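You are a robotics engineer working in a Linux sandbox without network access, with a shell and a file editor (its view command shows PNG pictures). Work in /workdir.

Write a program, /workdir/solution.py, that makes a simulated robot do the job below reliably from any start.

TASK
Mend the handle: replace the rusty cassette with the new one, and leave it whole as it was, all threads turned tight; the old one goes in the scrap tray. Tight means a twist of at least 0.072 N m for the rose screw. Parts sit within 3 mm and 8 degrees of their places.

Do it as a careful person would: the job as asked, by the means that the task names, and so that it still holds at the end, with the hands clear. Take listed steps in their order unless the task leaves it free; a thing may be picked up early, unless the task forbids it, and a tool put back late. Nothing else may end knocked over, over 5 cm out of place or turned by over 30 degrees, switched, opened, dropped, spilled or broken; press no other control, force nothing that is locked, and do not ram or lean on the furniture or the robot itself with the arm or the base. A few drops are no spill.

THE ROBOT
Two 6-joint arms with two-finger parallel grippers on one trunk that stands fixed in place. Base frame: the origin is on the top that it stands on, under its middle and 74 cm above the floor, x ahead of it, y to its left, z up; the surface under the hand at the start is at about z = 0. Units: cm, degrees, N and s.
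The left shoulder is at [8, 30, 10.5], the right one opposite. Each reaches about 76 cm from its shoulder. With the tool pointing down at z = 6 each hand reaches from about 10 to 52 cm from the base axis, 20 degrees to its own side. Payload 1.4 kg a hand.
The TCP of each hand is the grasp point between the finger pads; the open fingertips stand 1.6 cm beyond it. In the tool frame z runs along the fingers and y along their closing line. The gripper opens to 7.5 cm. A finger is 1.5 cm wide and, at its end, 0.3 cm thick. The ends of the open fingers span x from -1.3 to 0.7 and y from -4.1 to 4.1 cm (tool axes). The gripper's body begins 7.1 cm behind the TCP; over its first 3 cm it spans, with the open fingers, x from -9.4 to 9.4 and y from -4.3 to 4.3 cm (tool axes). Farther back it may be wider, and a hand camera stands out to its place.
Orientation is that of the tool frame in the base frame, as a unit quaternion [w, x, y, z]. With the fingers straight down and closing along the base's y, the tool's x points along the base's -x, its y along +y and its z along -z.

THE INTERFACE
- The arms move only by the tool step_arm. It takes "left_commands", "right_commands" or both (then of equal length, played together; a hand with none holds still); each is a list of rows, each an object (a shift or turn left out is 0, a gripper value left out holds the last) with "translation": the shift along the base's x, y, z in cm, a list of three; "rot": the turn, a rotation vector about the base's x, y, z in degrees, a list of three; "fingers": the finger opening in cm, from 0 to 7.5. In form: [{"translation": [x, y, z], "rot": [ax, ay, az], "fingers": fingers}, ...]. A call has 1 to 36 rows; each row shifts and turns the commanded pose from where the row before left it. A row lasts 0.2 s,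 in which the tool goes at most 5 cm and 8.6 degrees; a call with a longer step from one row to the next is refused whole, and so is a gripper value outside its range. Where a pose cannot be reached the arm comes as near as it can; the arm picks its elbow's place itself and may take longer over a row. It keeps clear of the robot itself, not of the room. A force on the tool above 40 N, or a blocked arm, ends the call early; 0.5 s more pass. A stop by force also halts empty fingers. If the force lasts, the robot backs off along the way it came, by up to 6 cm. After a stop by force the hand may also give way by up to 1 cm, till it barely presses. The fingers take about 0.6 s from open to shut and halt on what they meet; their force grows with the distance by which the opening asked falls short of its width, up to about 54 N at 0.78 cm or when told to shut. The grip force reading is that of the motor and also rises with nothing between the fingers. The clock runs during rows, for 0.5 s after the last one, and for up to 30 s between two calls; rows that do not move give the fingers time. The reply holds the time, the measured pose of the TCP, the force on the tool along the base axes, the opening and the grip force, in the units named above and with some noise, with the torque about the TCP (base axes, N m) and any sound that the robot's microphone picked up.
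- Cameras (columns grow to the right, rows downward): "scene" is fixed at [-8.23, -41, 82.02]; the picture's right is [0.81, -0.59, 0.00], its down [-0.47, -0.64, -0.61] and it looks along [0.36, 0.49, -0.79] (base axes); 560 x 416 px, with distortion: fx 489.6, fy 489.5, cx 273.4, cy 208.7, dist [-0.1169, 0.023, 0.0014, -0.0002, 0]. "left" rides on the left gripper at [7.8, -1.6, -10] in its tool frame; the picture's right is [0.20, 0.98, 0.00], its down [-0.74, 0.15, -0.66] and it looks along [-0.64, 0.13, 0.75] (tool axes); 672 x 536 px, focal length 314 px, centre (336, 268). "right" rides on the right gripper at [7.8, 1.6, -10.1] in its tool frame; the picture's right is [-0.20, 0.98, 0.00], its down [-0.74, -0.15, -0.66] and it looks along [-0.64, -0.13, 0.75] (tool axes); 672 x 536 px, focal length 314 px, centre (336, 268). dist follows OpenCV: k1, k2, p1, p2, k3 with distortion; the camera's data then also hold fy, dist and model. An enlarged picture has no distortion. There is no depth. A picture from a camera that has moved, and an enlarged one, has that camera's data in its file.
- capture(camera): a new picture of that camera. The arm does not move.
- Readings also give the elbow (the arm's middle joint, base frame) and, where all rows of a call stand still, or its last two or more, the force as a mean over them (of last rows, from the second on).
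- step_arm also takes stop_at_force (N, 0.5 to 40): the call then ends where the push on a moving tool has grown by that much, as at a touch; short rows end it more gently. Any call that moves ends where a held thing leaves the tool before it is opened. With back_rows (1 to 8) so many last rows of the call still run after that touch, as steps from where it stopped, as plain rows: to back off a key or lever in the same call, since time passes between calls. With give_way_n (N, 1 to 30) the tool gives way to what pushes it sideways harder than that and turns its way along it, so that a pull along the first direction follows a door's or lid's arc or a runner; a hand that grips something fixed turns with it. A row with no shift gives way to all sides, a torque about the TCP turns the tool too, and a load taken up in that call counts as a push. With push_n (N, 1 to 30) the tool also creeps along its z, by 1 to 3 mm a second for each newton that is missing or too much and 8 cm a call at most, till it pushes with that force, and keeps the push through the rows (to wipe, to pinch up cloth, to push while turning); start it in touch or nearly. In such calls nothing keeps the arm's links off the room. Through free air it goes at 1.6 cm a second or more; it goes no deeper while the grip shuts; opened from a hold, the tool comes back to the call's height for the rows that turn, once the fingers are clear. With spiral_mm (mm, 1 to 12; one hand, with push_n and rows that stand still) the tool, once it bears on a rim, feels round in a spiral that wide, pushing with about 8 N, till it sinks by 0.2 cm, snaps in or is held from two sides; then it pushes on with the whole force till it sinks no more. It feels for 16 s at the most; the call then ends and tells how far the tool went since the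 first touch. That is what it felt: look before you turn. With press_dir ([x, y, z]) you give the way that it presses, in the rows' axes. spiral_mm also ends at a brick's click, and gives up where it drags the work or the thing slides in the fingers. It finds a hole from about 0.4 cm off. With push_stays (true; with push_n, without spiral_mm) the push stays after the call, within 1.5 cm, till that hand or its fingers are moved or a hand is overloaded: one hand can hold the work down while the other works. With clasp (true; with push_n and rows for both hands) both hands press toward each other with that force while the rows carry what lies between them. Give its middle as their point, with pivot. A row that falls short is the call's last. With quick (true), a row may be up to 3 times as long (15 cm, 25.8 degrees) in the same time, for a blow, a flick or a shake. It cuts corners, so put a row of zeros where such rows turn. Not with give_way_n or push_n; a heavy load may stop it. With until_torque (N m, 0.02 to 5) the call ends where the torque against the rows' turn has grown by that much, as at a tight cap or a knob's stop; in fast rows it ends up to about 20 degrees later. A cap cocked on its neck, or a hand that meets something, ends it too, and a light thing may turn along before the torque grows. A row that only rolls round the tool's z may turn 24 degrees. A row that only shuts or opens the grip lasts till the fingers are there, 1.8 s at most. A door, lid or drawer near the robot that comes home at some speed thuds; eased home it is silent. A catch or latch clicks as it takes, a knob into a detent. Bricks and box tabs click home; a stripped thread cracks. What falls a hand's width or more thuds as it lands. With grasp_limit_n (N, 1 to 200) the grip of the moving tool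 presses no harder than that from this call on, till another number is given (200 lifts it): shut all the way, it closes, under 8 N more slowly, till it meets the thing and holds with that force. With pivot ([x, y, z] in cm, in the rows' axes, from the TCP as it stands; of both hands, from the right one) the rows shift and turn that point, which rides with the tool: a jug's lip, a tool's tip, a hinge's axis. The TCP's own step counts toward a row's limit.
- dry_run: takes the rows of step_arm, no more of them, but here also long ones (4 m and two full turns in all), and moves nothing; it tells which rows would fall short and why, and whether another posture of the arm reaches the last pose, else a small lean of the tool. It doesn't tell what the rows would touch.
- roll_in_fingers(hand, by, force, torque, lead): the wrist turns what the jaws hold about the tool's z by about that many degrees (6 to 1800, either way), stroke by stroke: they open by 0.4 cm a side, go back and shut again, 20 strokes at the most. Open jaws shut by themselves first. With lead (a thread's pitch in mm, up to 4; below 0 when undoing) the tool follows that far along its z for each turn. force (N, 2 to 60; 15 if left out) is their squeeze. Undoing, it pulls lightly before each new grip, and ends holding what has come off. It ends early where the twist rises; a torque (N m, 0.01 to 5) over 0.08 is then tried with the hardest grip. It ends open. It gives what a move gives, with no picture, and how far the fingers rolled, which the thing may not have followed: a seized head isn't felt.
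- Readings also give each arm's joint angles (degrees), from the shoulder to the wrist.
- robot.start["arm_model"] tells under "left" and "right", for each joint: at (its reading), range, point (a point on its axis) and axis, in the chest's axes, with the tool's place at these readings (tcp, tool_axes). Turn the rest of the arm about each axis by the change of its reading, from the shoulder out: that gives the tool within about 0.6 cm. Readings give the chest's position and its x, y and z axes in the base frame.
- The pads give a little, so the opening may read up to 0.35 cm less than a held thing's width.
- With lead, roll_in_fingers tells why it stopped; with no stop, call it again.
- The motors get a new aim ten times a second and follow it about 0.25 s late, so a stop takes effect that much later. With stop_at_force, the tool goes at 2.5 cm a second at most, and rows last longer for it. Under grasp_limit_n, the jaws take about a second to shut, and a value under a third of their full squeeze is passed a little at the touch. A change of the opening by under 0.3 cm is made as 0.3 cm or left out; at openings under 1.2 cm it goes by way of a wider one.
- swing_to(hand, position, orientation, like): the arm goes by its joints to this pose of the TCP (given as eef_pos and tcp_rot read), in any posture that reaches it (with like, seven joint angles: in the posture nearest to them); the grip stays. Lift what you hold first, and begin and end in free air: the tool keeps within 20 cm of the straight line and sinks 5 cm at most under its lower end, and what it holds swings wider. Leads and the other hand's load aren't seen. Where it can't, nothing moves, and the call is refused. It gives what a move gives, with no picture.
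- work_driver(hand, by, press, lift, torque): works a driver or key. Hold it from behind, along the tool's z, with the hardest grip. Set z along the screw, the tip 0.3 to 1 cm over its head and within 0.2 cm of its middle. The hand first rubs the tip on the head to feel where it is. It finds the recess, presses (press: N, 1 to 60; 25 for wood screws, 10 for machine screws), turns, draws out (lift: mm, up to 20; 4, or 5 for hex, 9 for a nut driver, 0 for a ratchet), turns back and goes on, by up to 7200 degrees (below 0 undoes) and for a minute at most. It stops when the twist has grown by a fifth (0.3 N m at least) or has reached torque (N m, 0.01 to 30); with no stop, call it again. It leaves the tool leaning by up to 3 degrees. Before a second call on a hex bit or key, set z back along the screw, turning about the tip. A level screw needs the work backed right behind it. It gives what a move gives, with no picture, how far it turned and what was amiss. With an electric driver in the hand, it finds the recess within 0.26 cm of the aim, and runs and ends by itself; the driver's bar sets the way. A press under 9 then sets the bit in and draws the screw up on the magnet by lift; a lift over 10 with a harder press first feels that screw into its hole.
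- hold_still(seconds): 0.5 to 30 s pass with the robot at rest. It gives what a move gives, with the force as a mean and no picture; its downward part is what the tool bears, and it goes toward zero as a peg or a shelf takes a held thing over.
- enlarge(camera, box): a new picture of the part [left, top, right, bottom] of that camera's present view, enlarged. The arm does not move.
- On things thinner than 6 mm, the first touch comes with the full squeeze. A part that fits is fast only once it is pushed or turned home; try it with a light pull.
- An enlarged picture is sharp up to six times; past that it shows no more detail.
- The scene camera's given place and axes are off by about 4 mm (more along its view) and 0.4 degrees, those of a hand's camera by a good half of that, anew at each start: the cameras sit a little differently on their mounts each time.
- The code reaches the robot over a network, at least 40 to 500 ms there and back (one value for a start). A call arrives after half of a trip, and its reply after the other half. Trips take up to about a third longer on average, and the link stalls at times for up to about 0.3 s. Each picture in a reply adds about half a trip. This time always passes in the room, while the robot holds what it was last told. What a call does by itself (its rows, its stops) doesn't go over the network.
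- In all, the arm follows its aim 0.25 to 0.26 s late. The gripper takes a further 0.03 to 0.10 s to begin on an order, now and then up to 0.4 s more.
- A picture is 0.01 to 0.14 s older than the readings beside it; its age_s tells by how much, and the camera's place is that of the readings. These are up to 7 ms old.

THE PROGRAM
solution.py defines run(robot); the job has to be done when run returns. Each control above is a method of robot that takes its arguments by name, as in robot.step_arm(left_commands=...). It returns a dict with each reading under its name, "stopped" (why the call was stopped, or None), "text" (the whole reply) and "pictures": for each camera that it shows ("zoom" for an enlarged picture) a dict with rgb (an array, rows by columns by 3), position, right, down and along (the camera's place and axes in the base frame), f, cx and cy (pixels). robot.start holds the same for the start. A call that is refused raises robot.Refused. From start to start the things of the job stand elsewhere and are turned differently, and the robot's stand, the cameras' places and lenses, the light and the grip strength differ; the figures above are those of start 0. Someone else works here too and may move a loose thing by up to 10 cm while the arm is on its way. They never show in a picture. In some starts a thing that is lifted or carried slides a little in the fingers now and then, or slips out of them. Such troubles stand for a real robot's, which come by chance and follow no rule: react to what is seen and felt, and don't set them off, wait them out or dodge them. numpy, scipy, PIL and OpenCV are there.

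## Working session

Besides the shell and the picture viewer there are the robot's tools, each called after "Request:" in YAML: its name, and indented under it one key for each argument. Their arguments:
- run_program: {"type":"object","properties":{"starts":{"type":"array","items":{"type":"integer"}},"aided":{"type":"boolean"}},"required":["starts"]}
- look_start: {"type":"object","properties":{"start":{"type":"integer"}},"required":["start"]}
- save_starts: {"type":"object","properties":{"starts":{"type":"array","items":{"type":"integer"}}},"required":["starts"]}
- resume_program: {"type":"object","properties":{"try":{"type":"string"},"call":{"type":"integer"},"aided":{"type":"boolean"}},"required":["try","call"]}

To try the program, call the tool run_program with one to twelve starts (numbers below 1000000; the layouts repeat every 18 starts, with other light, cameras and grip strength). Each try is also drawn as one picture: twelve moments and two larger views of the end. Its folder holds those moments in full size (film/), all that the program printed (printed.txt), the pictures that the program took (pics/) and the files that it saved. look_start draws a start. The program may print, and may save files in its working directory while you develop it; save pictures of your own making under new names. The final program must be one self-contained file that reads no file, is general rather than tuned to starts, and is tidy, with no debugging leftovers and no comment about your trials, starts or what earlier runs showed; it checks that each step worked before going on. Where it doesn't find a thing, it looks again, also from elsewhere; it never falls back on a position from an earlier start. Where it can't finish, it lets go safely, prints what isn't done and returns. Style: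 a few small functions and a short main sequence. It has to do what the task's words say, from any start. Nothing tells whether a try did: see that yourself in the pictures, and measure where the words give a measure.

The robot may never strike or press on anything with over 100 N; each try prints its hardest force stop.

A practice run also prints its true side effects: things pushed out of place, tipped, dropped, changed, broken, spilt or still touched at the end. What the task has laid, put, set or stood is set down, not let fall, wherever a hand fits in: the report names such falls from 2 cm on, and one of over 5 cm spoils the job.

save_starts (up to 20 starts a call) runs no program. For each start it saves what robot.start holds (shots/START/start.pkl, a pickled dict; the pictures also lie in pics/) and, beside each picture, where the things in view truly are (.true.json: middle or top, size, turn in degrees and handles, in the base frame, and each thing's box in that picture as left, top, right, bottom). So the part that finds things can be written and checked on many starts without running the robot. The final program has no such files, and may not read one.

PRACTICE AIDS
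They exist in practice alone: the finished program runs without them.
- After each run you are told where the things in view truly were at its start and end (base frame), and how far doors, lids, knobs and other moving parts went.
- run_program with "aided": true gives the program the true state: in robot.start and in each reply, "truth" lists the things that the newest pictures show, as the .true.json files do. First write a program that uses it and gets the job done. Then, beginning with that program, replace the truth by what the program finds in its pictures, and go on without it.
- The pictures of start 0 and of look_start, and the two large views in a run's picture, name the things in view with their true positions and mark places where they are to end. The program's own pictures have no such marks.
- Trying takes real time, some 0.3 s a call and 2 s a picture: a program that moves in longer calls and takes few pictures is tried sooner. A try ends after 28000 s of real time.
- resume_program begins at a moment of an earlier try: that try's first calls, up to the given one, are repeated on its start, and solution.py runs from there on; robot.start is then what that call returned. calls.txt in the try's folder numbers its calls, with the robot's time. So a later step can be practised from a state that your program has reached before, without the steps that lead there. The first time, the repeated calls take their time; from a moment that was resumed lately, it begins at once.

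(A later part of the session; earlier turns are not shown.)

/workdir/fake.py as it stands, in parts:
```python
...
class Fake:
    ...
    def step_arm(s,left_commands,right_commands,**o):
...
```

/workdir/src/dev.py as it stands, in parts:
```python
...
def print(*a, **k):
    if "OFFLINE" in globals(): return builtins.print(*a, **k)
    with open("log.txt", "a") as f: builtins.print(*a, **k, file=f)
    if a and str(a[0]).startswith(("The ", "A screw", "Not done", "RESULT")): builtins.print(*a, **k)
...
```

```bash
cd /workdir; for s in 295 296; do echo == $s; grep "tips left" runs/099_start$s/log.txt; awk '/=== STEP 7/{f=1} f' runs/099_start$s/log.txt | sed 's/  */ /g; s/stopped in row//; s/the force on the tool//' | cut -c1-150 | head -48; done
```

```text
== 295
   tips left [] [-0.01  0.    0.36  0.07 -0.04  0.02]
   tips left [] [ 0.17 -0.12 -0.18  0.16 -0.    0.01]
 | back [-0.01 -0.01 0.1 ] [0.6 0.3 0.4]=== STEP 7 tries after call 136 t 258.1
SCREW -1.8 right 16.0 88.0 258.1 call 136
 door right 3 of 3 0.6 [-0.01 0.02 0.06] [ 0.07 -0.05 -0. ]
 stop:  6 (right hand):  changed by as much as was a [-0.07 -1.83 6.96]
 touch [-0.3 -0.4 0.9] [-0.07 -1.83 6.96]
 | back [ 0. -0.06 -0.09] [-0.5 0. 1.2] door right 3 of 3 5.8 [ 0.1 -0.12 0.08] [-0.11 -0.22 -0.23]
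 [0.01 0.02 0. ] 5.36 [-0.8 -1. 0.6] -0.01 0.78 277.4
 | back [ 0.05 -0.04 -0.08] [-0.2 -0.4 0.4] [-0.01 0.07 0.01] 5.37 [-1.1 -0.7 -0.9] -0.02 0.78 282.5
 | back [ 0.13 -0.07 -0.04] [-0.3 -1.7 1.3] [ 0.08 0.04 -0.01] 5.39 [-1.2 0.7 -0.1] -0.02 0.78 287.3
 | back [ 0.06 -0.07 -0.07] [-0.8 -0.7 -0.1] [0. 0.07 0.03] 5.4 [2.6 0.3 2.9] 0.04 0.78 292.4
 | back [ 0.13 -0.13 -0.02] [-0.2 -0.4 -0.1] [0.02 0.05 0.04] 5.42 [-1.1 0.2 3.3] -0.02 0.74 297.4
 | back [ 0.12 -0.04 -0.09] [ 0.4 -0.6 0.4] [ 0.06 0.04 -0.03] 5.44 [-0.4 0. 0. ] 0.01 0.78 302.4
 | back [ 0.12 -0.02 -0.06] [-0.9 -0.7 0.5] [ 0.03 0.02 -0.03] 5.45 [1.5 1.2 2.1] -0.01 0.78 307.5
 | back [ 0.11 0.08 -0.13] [-0.1 1. -0.3] [-0.1 0.12 0.19] 5.47 [-1.4 -1.3 1.7] 0.01 0.74 314.4
 | back [ 0.03 -0.09 0.03] [-0.1 0.5 0.1] [0.02 0.02 0.11] 5.48 [-1.2 -0.8 -1. ] 0.0 0.74 319.2
 | back [-0.07 -0.02 0.08] [-1.1 -0.4 1. ] [-0.07 0.06 0.13] 5.5 [-1.6 -1.1 -0.2] -0.04 0.78 324.2
 | back [-0.08 -0.03 0.08] [-0.9 -0.9 -1.1] [-0.08 0.09 0.1 ] 5.52 [-0.9 -1.2 -0.2] 0.0 0.71 329.3
 | back [-0.06 -0.04 0.09] [ 0.2 -0.7 0.4] [-0.03 0.03 0.08] 5.53 [-1.1 -0.6 -0.4] 0.01 0.74 334.3
 | back [ 0.04 -0.02 0.06] [-0.3 -0.4 0.2] [-0.01 0. 0.12] 5.55 [0.9 2. 2.3] 0.03 0.74 339.4
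 | back [0.01 0.05 0.11] [ 0.2 -0.3 -0.7] [-0.08 0.09 0.09] 5.56 [-0.4 -0.9 -0.8] 0.01 0.74 344.2
 | back [ 0.03 -0.08 0.02] [ 0.4 -0.4 0.1] [0.02 0.07 0.1 ] 5.58 [-1.6 -0.6 -1.3] -0.01 0.74 349.2
 | back [0. 0.11 0.03] [-0.1 -0.7 0.5] [-0.14 0.09 0.15] 5.6 [-0.6 0.1 2.9] 0.03 0.74 354.1
 | back [0.07 0.09 0.06] [0.7 0.6 0.1] [-0.12 0.06 0.02] 5.61 [-2.4 -1.6 -3.4] 0.03 0.78 359.1
 | back [0.12 0.08 0.06] [-0.8 -0.4 -0.5] [-0.08 0.08 -0.02] 5.63 [0.3 0.4 0.2] 0.0 0.78 365.2
 | back [0.04 0.03 0.06] [-0.7 0.3 0.2] [-0.13 0.09 0.06] 5.64 [-1.7 -0.7 -1.5] 0.01 0.74 370.2
 | back [-0.11 0.2 -0.05] [ 0. -0.1 -0.4] [-0.03 -0.03 0.02] 5.66 [-0.8 1.1 2. ] -0.01 0.78 377.3
 | back [ 0.04 -0.23 -0.02] [-1. 0. -0.1] [-0.1 0.11 0.1 ] 5.66 [-1.6 -1. -0.5] -0.01 0.74 383.4
 | back [ 0.03 0.02 -0.02] [ 0.5 0.1 -0.4] [-0.08 0.12 0.06] 5.66 [-0.4 -0.8 1.5] 0.01 0.78 388.2
 | back [-0.03 0.02 -0.03] [-0.7 -0.5 -0.8] [-0.1 0.07 0.02] 5.66 [-1.5 -0.8 0.3] -0.05 0.78 393.2
 | back [ 0.11 0.08 -0.13] [ 0.1 -1.2 -0.8] [-0.1 0.05 0.03] 5.66 [-0.4 0.4 1.3] 0.03 0.78 399.3
 | back [-0.08 -0.01 -0.01] [-1.3 0. -0.3] [-0.1 0.09 0.04] 5.66 [1.4 1. 1.7] 0.0 0.78 404.3
 | back [-0.04 0.11 -0.01] [ 0. -0.5 -0.2] [-0.17 0.13 0.11] 5.66 [-0.7 -1.1 -0.7] -0.01 0.78 409.4
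 | back [-0.04 -0.04 -0.04] [-0.6 -0.2 -0.1] [-0.05 0.05 -0.01] 5.66 [-1. 0.6 -0.7] 0.0 0.78 414.2
 | back [-0.01 0.13 0.09] [ 0.4 -0.1 0.2] [-0.17 0.11 0.06] 5.66 [-2.6 -0.9 -2.8] 0.01 0.78 419.3
 | back [0.05 0.19 0.04] [-0.3 -0.3 0. ] [-0.21 0.1 0.04] 5.66 [-1.4 -1.3 -3.4] 0.01 0.78 424.1
 | back [-0.06 0.16 -0.01] [-1. 0.2 -0.4] [-0.19 0.1 0.07] 5.66 [-1.8 -0.1 -1.3] -0.01 0.78 429.2
 | back [0.03 0.24 0.01] [ 0. -0.1 0.9] [-0.11 0.06 0.02] 5.66 [-1.5 -0.5 1.7] -0.03 0.78 435.2
 | back [-0.04 0.03 -0.15] [1.3 1. 1. ] [-0.06 0.06 -0.01] 5.66 [-1. 0.1 -0.1] 0.01 0.78 440.2
 | back [ 0.03 0.05 -0.08] [-1. -0.9 -0.4] [-0.1 0.12 0. ] 5.66 [1.5 0. 1.2] -0.01 0.78 445.1
 | back [ 0. 0.11 -0.03] [ 0.4 0.7 -0.6] [-0.01 0.03 0.08] 5.66 [1.3 0.8 1.7] -0.03 0.78 450.1
 | back [-0.05 -0.01 -0.06] [-0.4 -0.4 0.4] [-0.04 0.06 0.07] 5.66 [-1.3 0.4 -0.1] -0.01 0.78 455.0
 | back [ 0.1 0.07 -0.01] [0. 0.3 0.1] [-0.06 0.09 0.04] 5.66 [-1.4 -0.5 -0.3] -0.03 0.78 459.8
 | back [0.08 0.07 0.01] [-0.5 -0.3 -0.7] [ 0.03 0.24 -0. ] 5.66 [-1.4 -0.8 -1.4] -0.02 0.78 464.9
 | back [ 0. 0.14 -0.09] [-0.6 -0.6 -0.3] [ 0.23 0.19 -0.06] 5.66 [-0.5 -1.9 0.1] 0.02 0.0 469.9
 | back [ 0.23 0.1 -0.13] [ 0.2 1. -0.6] door right 3 of 3 0.2 [ 0. -0. -0.01] [-0.01 -0.01 -0.02]
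 [-0.06 0.07 0.07] 5.66 [-0.4 -1.3 -0.1] 0.0 0.0 477.2
 | back [-0.15 0.13 0.1 ] [-0.5 -1.2 0.5] door NOT SEEN right 3
 [ 0.08 -0.03 0. ] 5.66 [-1.7 -1.4 -1.1] -0.03 0.0 486.6
== 296
   tips left [] [-0.1  -0.04  0.11  0.18 -0.02  0.08]
   tips left [] [ 0.05 -0.08  0.21  0.16  0.03 -0.02]
 | back [-0.09 -0.01 -0.02] [0.7 1.6 0.3]=== STEP 7 tries after call 145 t 321.4
SCREW -1.8 left -80.0 88.0 327.4 call 146
 door left 3 of 3 3.4 [-0. 0.15 -0.33] [ 0.13 0.14 -0.02]
 stop:  3 (left hand):  changed by as much as was as [-0.13 -1.64 7.13]
 touch [ 0.9 -1.7 1.3] [-0.13 -1.64 7.13]
 stop:  6 (left hand):  changed by as much as was as [-0.03 -1.69 7.09]
 touch [ 0.3 -1.6 2.1] [-0.03 -1.69 7.09]
 stop:  4 (left hand):  changed by as much as was as [-0.05 -1.7 7.1 ]
 touch [ 0.1 -0.2 0.6] [-0.05 -1.7 7.1 ]
 | back [-0.03 0.01 -0.12] [ 0.5 -1.6 -0.3] door NOT SEEN left 1
 [-0.21 0.01 0.03] 5.5 [-2.1 2.8 -0.1] 0.0 0.73 356.1
 | back [ 0.08 -0.04 0.04] [ 0.1 -0.8 -0.7] door left 3 of 3 3.7 [ 0.11 0.12 -0.12] [-0.02 -0.01 0.09]
 [-0.25 0.01 0.11] 5.53 [-0.6 0.9 -0.3] 0.01 0.73 366.6
 | back [-0.04 0. -0.03] [ 0. -0.8 -0.1] [-0.13 -0. 0.05] 5.56 [ 0. 0.9 -1.1] 0.0 0.73 373.9
 | back [-0.09 -0.05 0.04] [ 0.3 -1. 0.9] [-0.11 -0.07 0.03] 5.6 [-0.3 1.6 0.2] -0.02 0.76 381.1
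 | back [-0.14 -0.12 -0.06] [-0.3 -1.2 -0.1] [-0.16 -0.08 0.05] 5.64 [ 1.3 -2.2 1.2] 0.02 0.73 388.3
 | back [-0.06 -0.06 0.01] [ 0.4 -1.5 -1. ] [-0.18 -0.04 0.01] 5.67 [-2.4 3.2 0.3] 0.0 0.73 395.5
 | back [-0.07 -0.03 -0.03] [ 1.1 -2.4 0.4] [-0.14 -0.03 0.03] 5.71 [-0.2 0.5 -0.1] 0.0 0.73 402.7
 | back [-0.04 -0.02 -0.09] [-0.4 -1.1 0.6] [-0.11 -0.01 0.04] 5.75 [ 0.5 -1.6 1.9] -0.01 0.73 409.9
 | back [-0.1 -0.05 0.05] [-1. -0.5 0.1] [-0.1 -0.06 0.05] 5.79 [ 2. -1.4 0.7] 0.03 0.73 417.2
 | back [-0.16 -0.06 0.09] [-0.1 0.4 -0.7] [-0.09 -0.07 0.06] 5.8 [ 1.6 -2. 2.3] -0.07 0.73 424.6
 | back [-0.15 -0.04 0.02] [-0.2 -0.9 -0.2] [-0.09 -0.08 0.03] 5.8 [ 0.8 -0.7 -0.7] 0.02 0.76 431.9
 | back [-0.1 -0.08 0.02] [ 0.2 -0.5 -0.2] [-0.11 -0.06 0.11] 5.8 [ 1.5 -0.4 1.2] -0.03 0.73 439.3
 | back [-0.02 -0.1 0.1 ] [ 0.5 -0.7 0.1] [-0.13 -0.02 0.12] 5.8 [-1.5 0.6 -0.2] -0.02 0.73 446.5
 | back [-0.05 -0.18 -0.01] [-0.2 -1.6 -0.1] [-0.1 0.04 0.1 ] 5.8 [-0.8 -1.1 0.5] -0.02 0.76 454.9
 | back [-0.05 0.02 0.03] [ 1. -2.1 1.9] [-0.11 0.03 0.08] 5.8 [0.4 0.2 0.4] 0.01 0.76 461.9
 | back [-0.13 -0.01 0.09] [ 0. -0.2 0.6] [-0.02 0.03 0.16] 5.8 [-0.2 0.6 -1.1] 0.03 0.76 469.2
 | back [-0.07 0.01 0.01] [-0.1 0.5 -0.7] [0.01 0.01 0.04] 5.8 [ 0.6 -1.2 0.6] -0.01 0.76 476.5
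 | back [0.01 0.02 0.04] [ 0. -0.7 0.3] [-0.04 -0.01 0.03] 5.8 [ 1.4 -1.4 0.2] 0.02 0.0 483.7
 | back [-0.01 0.07 0.07] [ 0.3 -1.5 0.2] door NOT SEEN left 1
 [ 0. -0.14 -0.03] 5.8 [ 1.2 -1.5 1.1] -0.04 0.0 495.2
 | back [-0.11 -0.03 -0.16] [ 1.1 -0.9 -0.1] door left 2 of 2 1.1 [ 0.03 0.07 -0.06] [0.09 0.04 0.05]
 [ 0.01 -0.01 0.01] 5.8 [ 0.2 0.3 -1.3] 0.0 0.0 508.0
A screw: the fingers have lost the screw.
SCREW -1.8 left -80.0 88.0 512.0 call 213
 door left 3 of 3 1.1 [ 0.07 0.03 -0.01] [ 0.05 -0.14 0.07]
 stop:  4 (left hand):  changed by as much as was as [-0.03 -1.75 7.07]
 touch [ 0.4 -0.3 -0.5] [-0.03 -1.75 7.07]
 stop:  4 (left hand):  changed by as much as was as [ 0.04 -1.81 7.13]
 touch [-0.2 1.5 -0.5] [ 0.04 -1.81 7.13]
 stop:  5 (left hand):  changed by as much as was as [ 0.07 -1.76 7.12]
 touch [ 0.8 -1.3 0.8] [ 0.07 -1.76 7.12]
 | back [-0.01 0.02 -0.23] [ 0.7 -0.3 0.7] door left 2 of 2 1.5 [ 0.03 0.09 -0.05] [0.1 0.03 0.07]
 [-0.09 -0.01 -0.02] 5.52 [ 0.6 -0.3 -0.4] -0.01 0.0 538.9
 | back [-0.17 0. -0.05] [ 1. -1.7 -0.6] door left 2 of 2 2.2 [-0.02 -0.03 0.01] [-0.03 0.01 -0.04]
 [ 0.11 0.05 -0. ] 5.52 [-0.8 2. -0.1] -0.01 0.0 550.3
 | back [ 0.06 -0.02 -0.01] [ 0.7 -2.1 0.9] door left 2 of 2 0.2 [ 0.01 0.01 -0. ] [ 0.01 -0. -0. ]
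 [ 0.01 0.05 -0.03] 5.52 [ 0.3 -0.1 0. ] 0.0 0.0 557.6
```

```bash
cd /workdir; grep -n -E " 4(6[0-9]|7[0-9]|8[0-9]|9[0-5])\.[0-9]" runs/099_start296/calls.txt | cut -c1-200; head -3 runs/099_start296/calls.txt | cut -c1-200; ls runs/099_start296/pics | tail -22 | head -12 | tr '\n' ' '; ls runs/099_start296 | tr '\n' ' ' | cut -c1-600
```

```text
192:192 461.9 s step_arm
193:193 465.5 s step_arm
194:194 469.2 s step_arm
195:195 472.8 s step_arm
196:196 476.5 s step_arm
197:197 480.0 s step_arm
198:198 483.7 s step_arm
199:199 487.0 s step_arm
200:200 487.4 s capture
201:201 489.0 s step_arm
202:202 490.3 s step_arm
203:203 491.8 s step_arm
204:204 495.2 s step_arm
1 3.2 s step_arm
2 4.9 s step_arm
3 5.3 s enlarge
198_left.json 198_left.png 242_left.json 242_left.png 248_left.json 248_left.png 258_left.json 258_left.png 267_left.json 267_left.png 274_left.json 274_left.png calls.txt d001_tip.pkl d002_tip.pkl d003_tip.pkl d004_tip.pkl d005_wide.pkl d006_locate.pkl d007_nodoor.pkl d008_wide.pkl d009_locate.pkl d010_locate.pkl d011_held.pkl d012_locate.pkl d013_locate.pkl d014_held.pkl d015_locate.pkl d016_nodoor.pkl d017_nodoor.pkl film film.png log.txt pics printed.txt solution.py start.pkl step01.pkl step02.pkl step03.pkl step04.pkl step05.pkl step06.pkl step07.pkl 
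```

```bash
cd /workdir; cat > solution.py <<'E'
import numpy as np
def run(robot):
    def see(note):
        r = robot.enlarge(camera="left", box=[220, 170, 470, 370])
        print(note, [(t["centre"], t["tilt"], t["yaw"], t["foot_top_z"]) for t in r["truth"] if t["name"] in ("rose screw", "rose plate")])
    def step(rows):
        r = robot.step_arm(left_commands=rows); print("  ", r["left_eef_pos"], r["left_grip_width"], r["left_force"], r.get("heard"))
    see("held")
    step([{"fingers": 1.45}]); see("opened")
    step([{"translation": [0, 0, .8]}, {}]); see("up")
E
```

```text
(no output)
```

Request:
resume_program:
  try: "099_start296"
  call: 196
  aided: true

```text
start 296: the program ran to its end; ended at 481 s after 5 calls; force stops 0; side effects: none; picture: runs/100_start296/film.png
truly, at the start (base frame, cm): new cassette middle [29.6, -14.8, 0.5], turned 86.0 degrees; rose cover middle [28.0, -2.5, 4.8], turned -90.0 degrees; door lever middle [28.0, 2.4, 8.1], turned -90.0 degrees; handle scrap top [40.9, 28.2, 0.4], turned -97.0 degrees; scrap tray middle [40.9, 28.2, 1.1], turned -97.0 degrees; cross screwdriver middle [20.7, 29.5, 1.5], turned -122.0 degrees; door handle leaflet middle [61.0, 2.5, 13.3], turned -98.0 degrees
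truly, at the end (base frame, cm): new cassette middle [29.6, -14.8, 0.5], turned 86.0 degrees; rose plate middle [28.0, -2.5, 4.9], turned -93.0 degrees; rose screw middle [28.0, -0.7, 4.7], turned -17.0 degrees; rose screw middle [27.8, -4.4, 4.7], turned 140.0 degrees; rose cover middle [24.1, 4.6, 4.8], turned -90.0 degrees; door lever middle [22.4, -5.6, 2.8], turned -90.0 degrees; rusty cassette middle [28.0, -2.5, 4.0], turned -93.0 degrees; handle scrap top [40.9, 28.2, 0.4], turned -97.0 degrees; door handle leaflet middle [61.0, 2.5, 13.3], turned -98.0 degrees; scrap tray middle [40.9, 28.2, 1.1], turned -97.0 degrees; cross screwdriver middle [20.7, 29.5, 1.5], turned -122.0 degrees
held [([28.0, -2.5, 4.9], 0, -90.0, [4.5, 5.3]), ([28.0, -0.7, 4.7], 0, -17.0, [3.3, 6.2]), ([28.0, -4.3, 4.9], 11, -168.0, [3.4, 6.5])]
   [28.36, -5.01, 8.1] 1.46 [0.0, 0.8, -1.2] None
opened [([28.0, -2.5, 4.9], 0, -93.0, [4.5, 5.3]), ([28.0, -0.7, 4.7], 0, -17.0, [3.3, 6.2]), ([27.8, -4.4, 4.7], 10, 140.0, [3.2, 6.3])]
   [28.23, -4.9, 8.8] 1.46 [0.4, -0.5, 0.3] None
up [([28.0, -2.5, 4.9], 0, -93.0, [4.5, 5.3]), ([28.0, -0.7, 4.7], 0, -17.0, [3.3, 6.2]), ([27.8, -4.4, 4.7], 10, 140.0, [3.2, 6.3])]
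```

Request:
resume_program:
  try: "099_start296"
  call: 197
  aided: true

```text
start 296: the program ran to its end; ended at 484 s after 5 calls; force stops 0; side effects: none; picture: runs/101_start296/film.png
truly, at the start (base frame, cm): new cassette middle [29.6, -14.8, 0.5], turned 86.0 degrees; rose cover middle [28.0, -2.5, 4.8], turned -90.0 degrees; door lever middle [28.0, 2.4, 8.1], turned -90.0 degrees; handle scrap top [40.9, 28.2, 0.4], turned -97.0 degrees; scrap tray middle [40.9, 28.2, 1.1], turned -97.0 degrees; cross screwdriver middle [20.7, 29.5, 1.5], turned -122.0 degrees; door handle leaflet middle [61.0, 2.5, 13.3], turned -98.0 degrees
truly, at the end (base frame, cm): new cassette middle [29.6, -14.8, 0.5], turned 86.0 degrees; rose plate middle [28.0, -2.5, 4.9], turned -87.0 degrees; rose screw middle [28.0, -0.7, 4.7], turned -17.0 degrees; rose screw middle [40.0, -3.7, 0.3], turned 90.0 degrees; rose cover middle [24.1, 4.6, 4.8], turned -90.0 degrees; door lever middle [22.4, -5.6, 2.8], turned -90.0 degrees; rusty cassette middle [28.0, -2.5, 4.0], turned -88.0 degrees; door handle leaflet middle [61.0, 2.5, 13.3], turned -98.0 degrees; scrap tray middle [40.9, 28.2, 1.1], turned -97.0 degrees; cross screwdriver middle [20.7, 29.5, 1.5], turned -122.0 degrees
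held [([28.0, -2.5, 4.9], 0, -87.0, [4.5, 5.3]), ([28.0, -0.7, 4.7], 0, -17.0, [3.3, 6.2]), ([40.0, -3.7, 0.3], 84, 90.0, [-0.4, 1.1])]
   [28.18, -5.14, 9.07] 1.46 [0.9, -0.9, 1.0] None
opened [([28.0, -2.5, 4.9], 0, -87.0, [4.5, 5.3]), ([28.0, -0.7, 4.7], 0, -17.0, [3.3, 6.2]), ([40.0, -3.7, 0.3], 84, 90.0, [-0.4, 1.1])]
   [28.15, -5.17, 9.76] 1.46 [-0.5, 0.0, -0.3] None
up [([28.0, -2.5, 4.9], 0, -87.0, [4.5, 5.3]), ([28.0, -0.7, 4.7], 0, -17.0, [3.3, 6.2]), ([40.0, -3.7, 0.3], 84, 90.0, [-0.4, 1.1])]
```

```bash
cd /workdir && cat build.sh && wc -l src/*.py && ls
```

```text
if [ "$1" = final ]; then cat src/[1-4]_*.py | grep -v '#DEV$' > solution.py; else cat src/[1-4]_*.py src/dev.py $@ src/dev_end.py > solution.py; fi
python3 -m py_compile solution.py
  110 src/1_geo.py
  151 src/2_see.py
  277 src/2_shape.py
  277 src/3_hand.py
  669 src/4_job.py
   75 src/dev.py
    8 src/dev_end.py
 1567 total
__pycache__
arm.py
b0.py
b1.py
b2.py
b3.py
bs.py
build.sh
cal1.py
cal2.py
cal3.py
cal4.py
drop.sh
dv.py
e1.py
e2.py
e3.py
e4.py
exp1.py
exp2.py
exp3.py
exp4.py
exp5.py
exp6.py
exp7.py
exp8.py
f2.py
fake.py
ff.sh
fine.sh
graze.sh
graze2.sh
graze3.sh
ins.py
ins2.py
ins3.py
ins4.py
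kin.py
lib.py
mk.sh
mont.py
off.py
pics
plan_off.py
probe.sh
probe2.sh
r.py
runs
scan.sh
shots
solution.py
src
src_bak1
src_bak10
src_bak11
src_bak2
src_bak3
src_bak4
src_bak5
src_bak6
src_bak7
src_bak8
src_bak9
start0
stub.py
sub.py
t.py
t1.py
t10.py
t11.py
t12.py
t13.py
t14.py
t15.py
t16.py
t17.py
t18.py
t19.py
t2.py
t20.py
t21.py
t22.py
t23.py
t24.py
t25.py
t26.py
t27.py
t28.py
t29.py
t30.py
t31.py
t32.py
t33.py
t34.py
t35.py
t36.py
t37.py
t38.py
t39.py
t40.py
t41.py
t42.py
t5.py
t6.py
t7.py
t8.py
t9.py
tmp
vis.py
x1.py
x10.py
x11.py
x12.py
x2.py
x3.py
x4.py
x5.py
x6.py
x7.py
x8.py
x9.py
```

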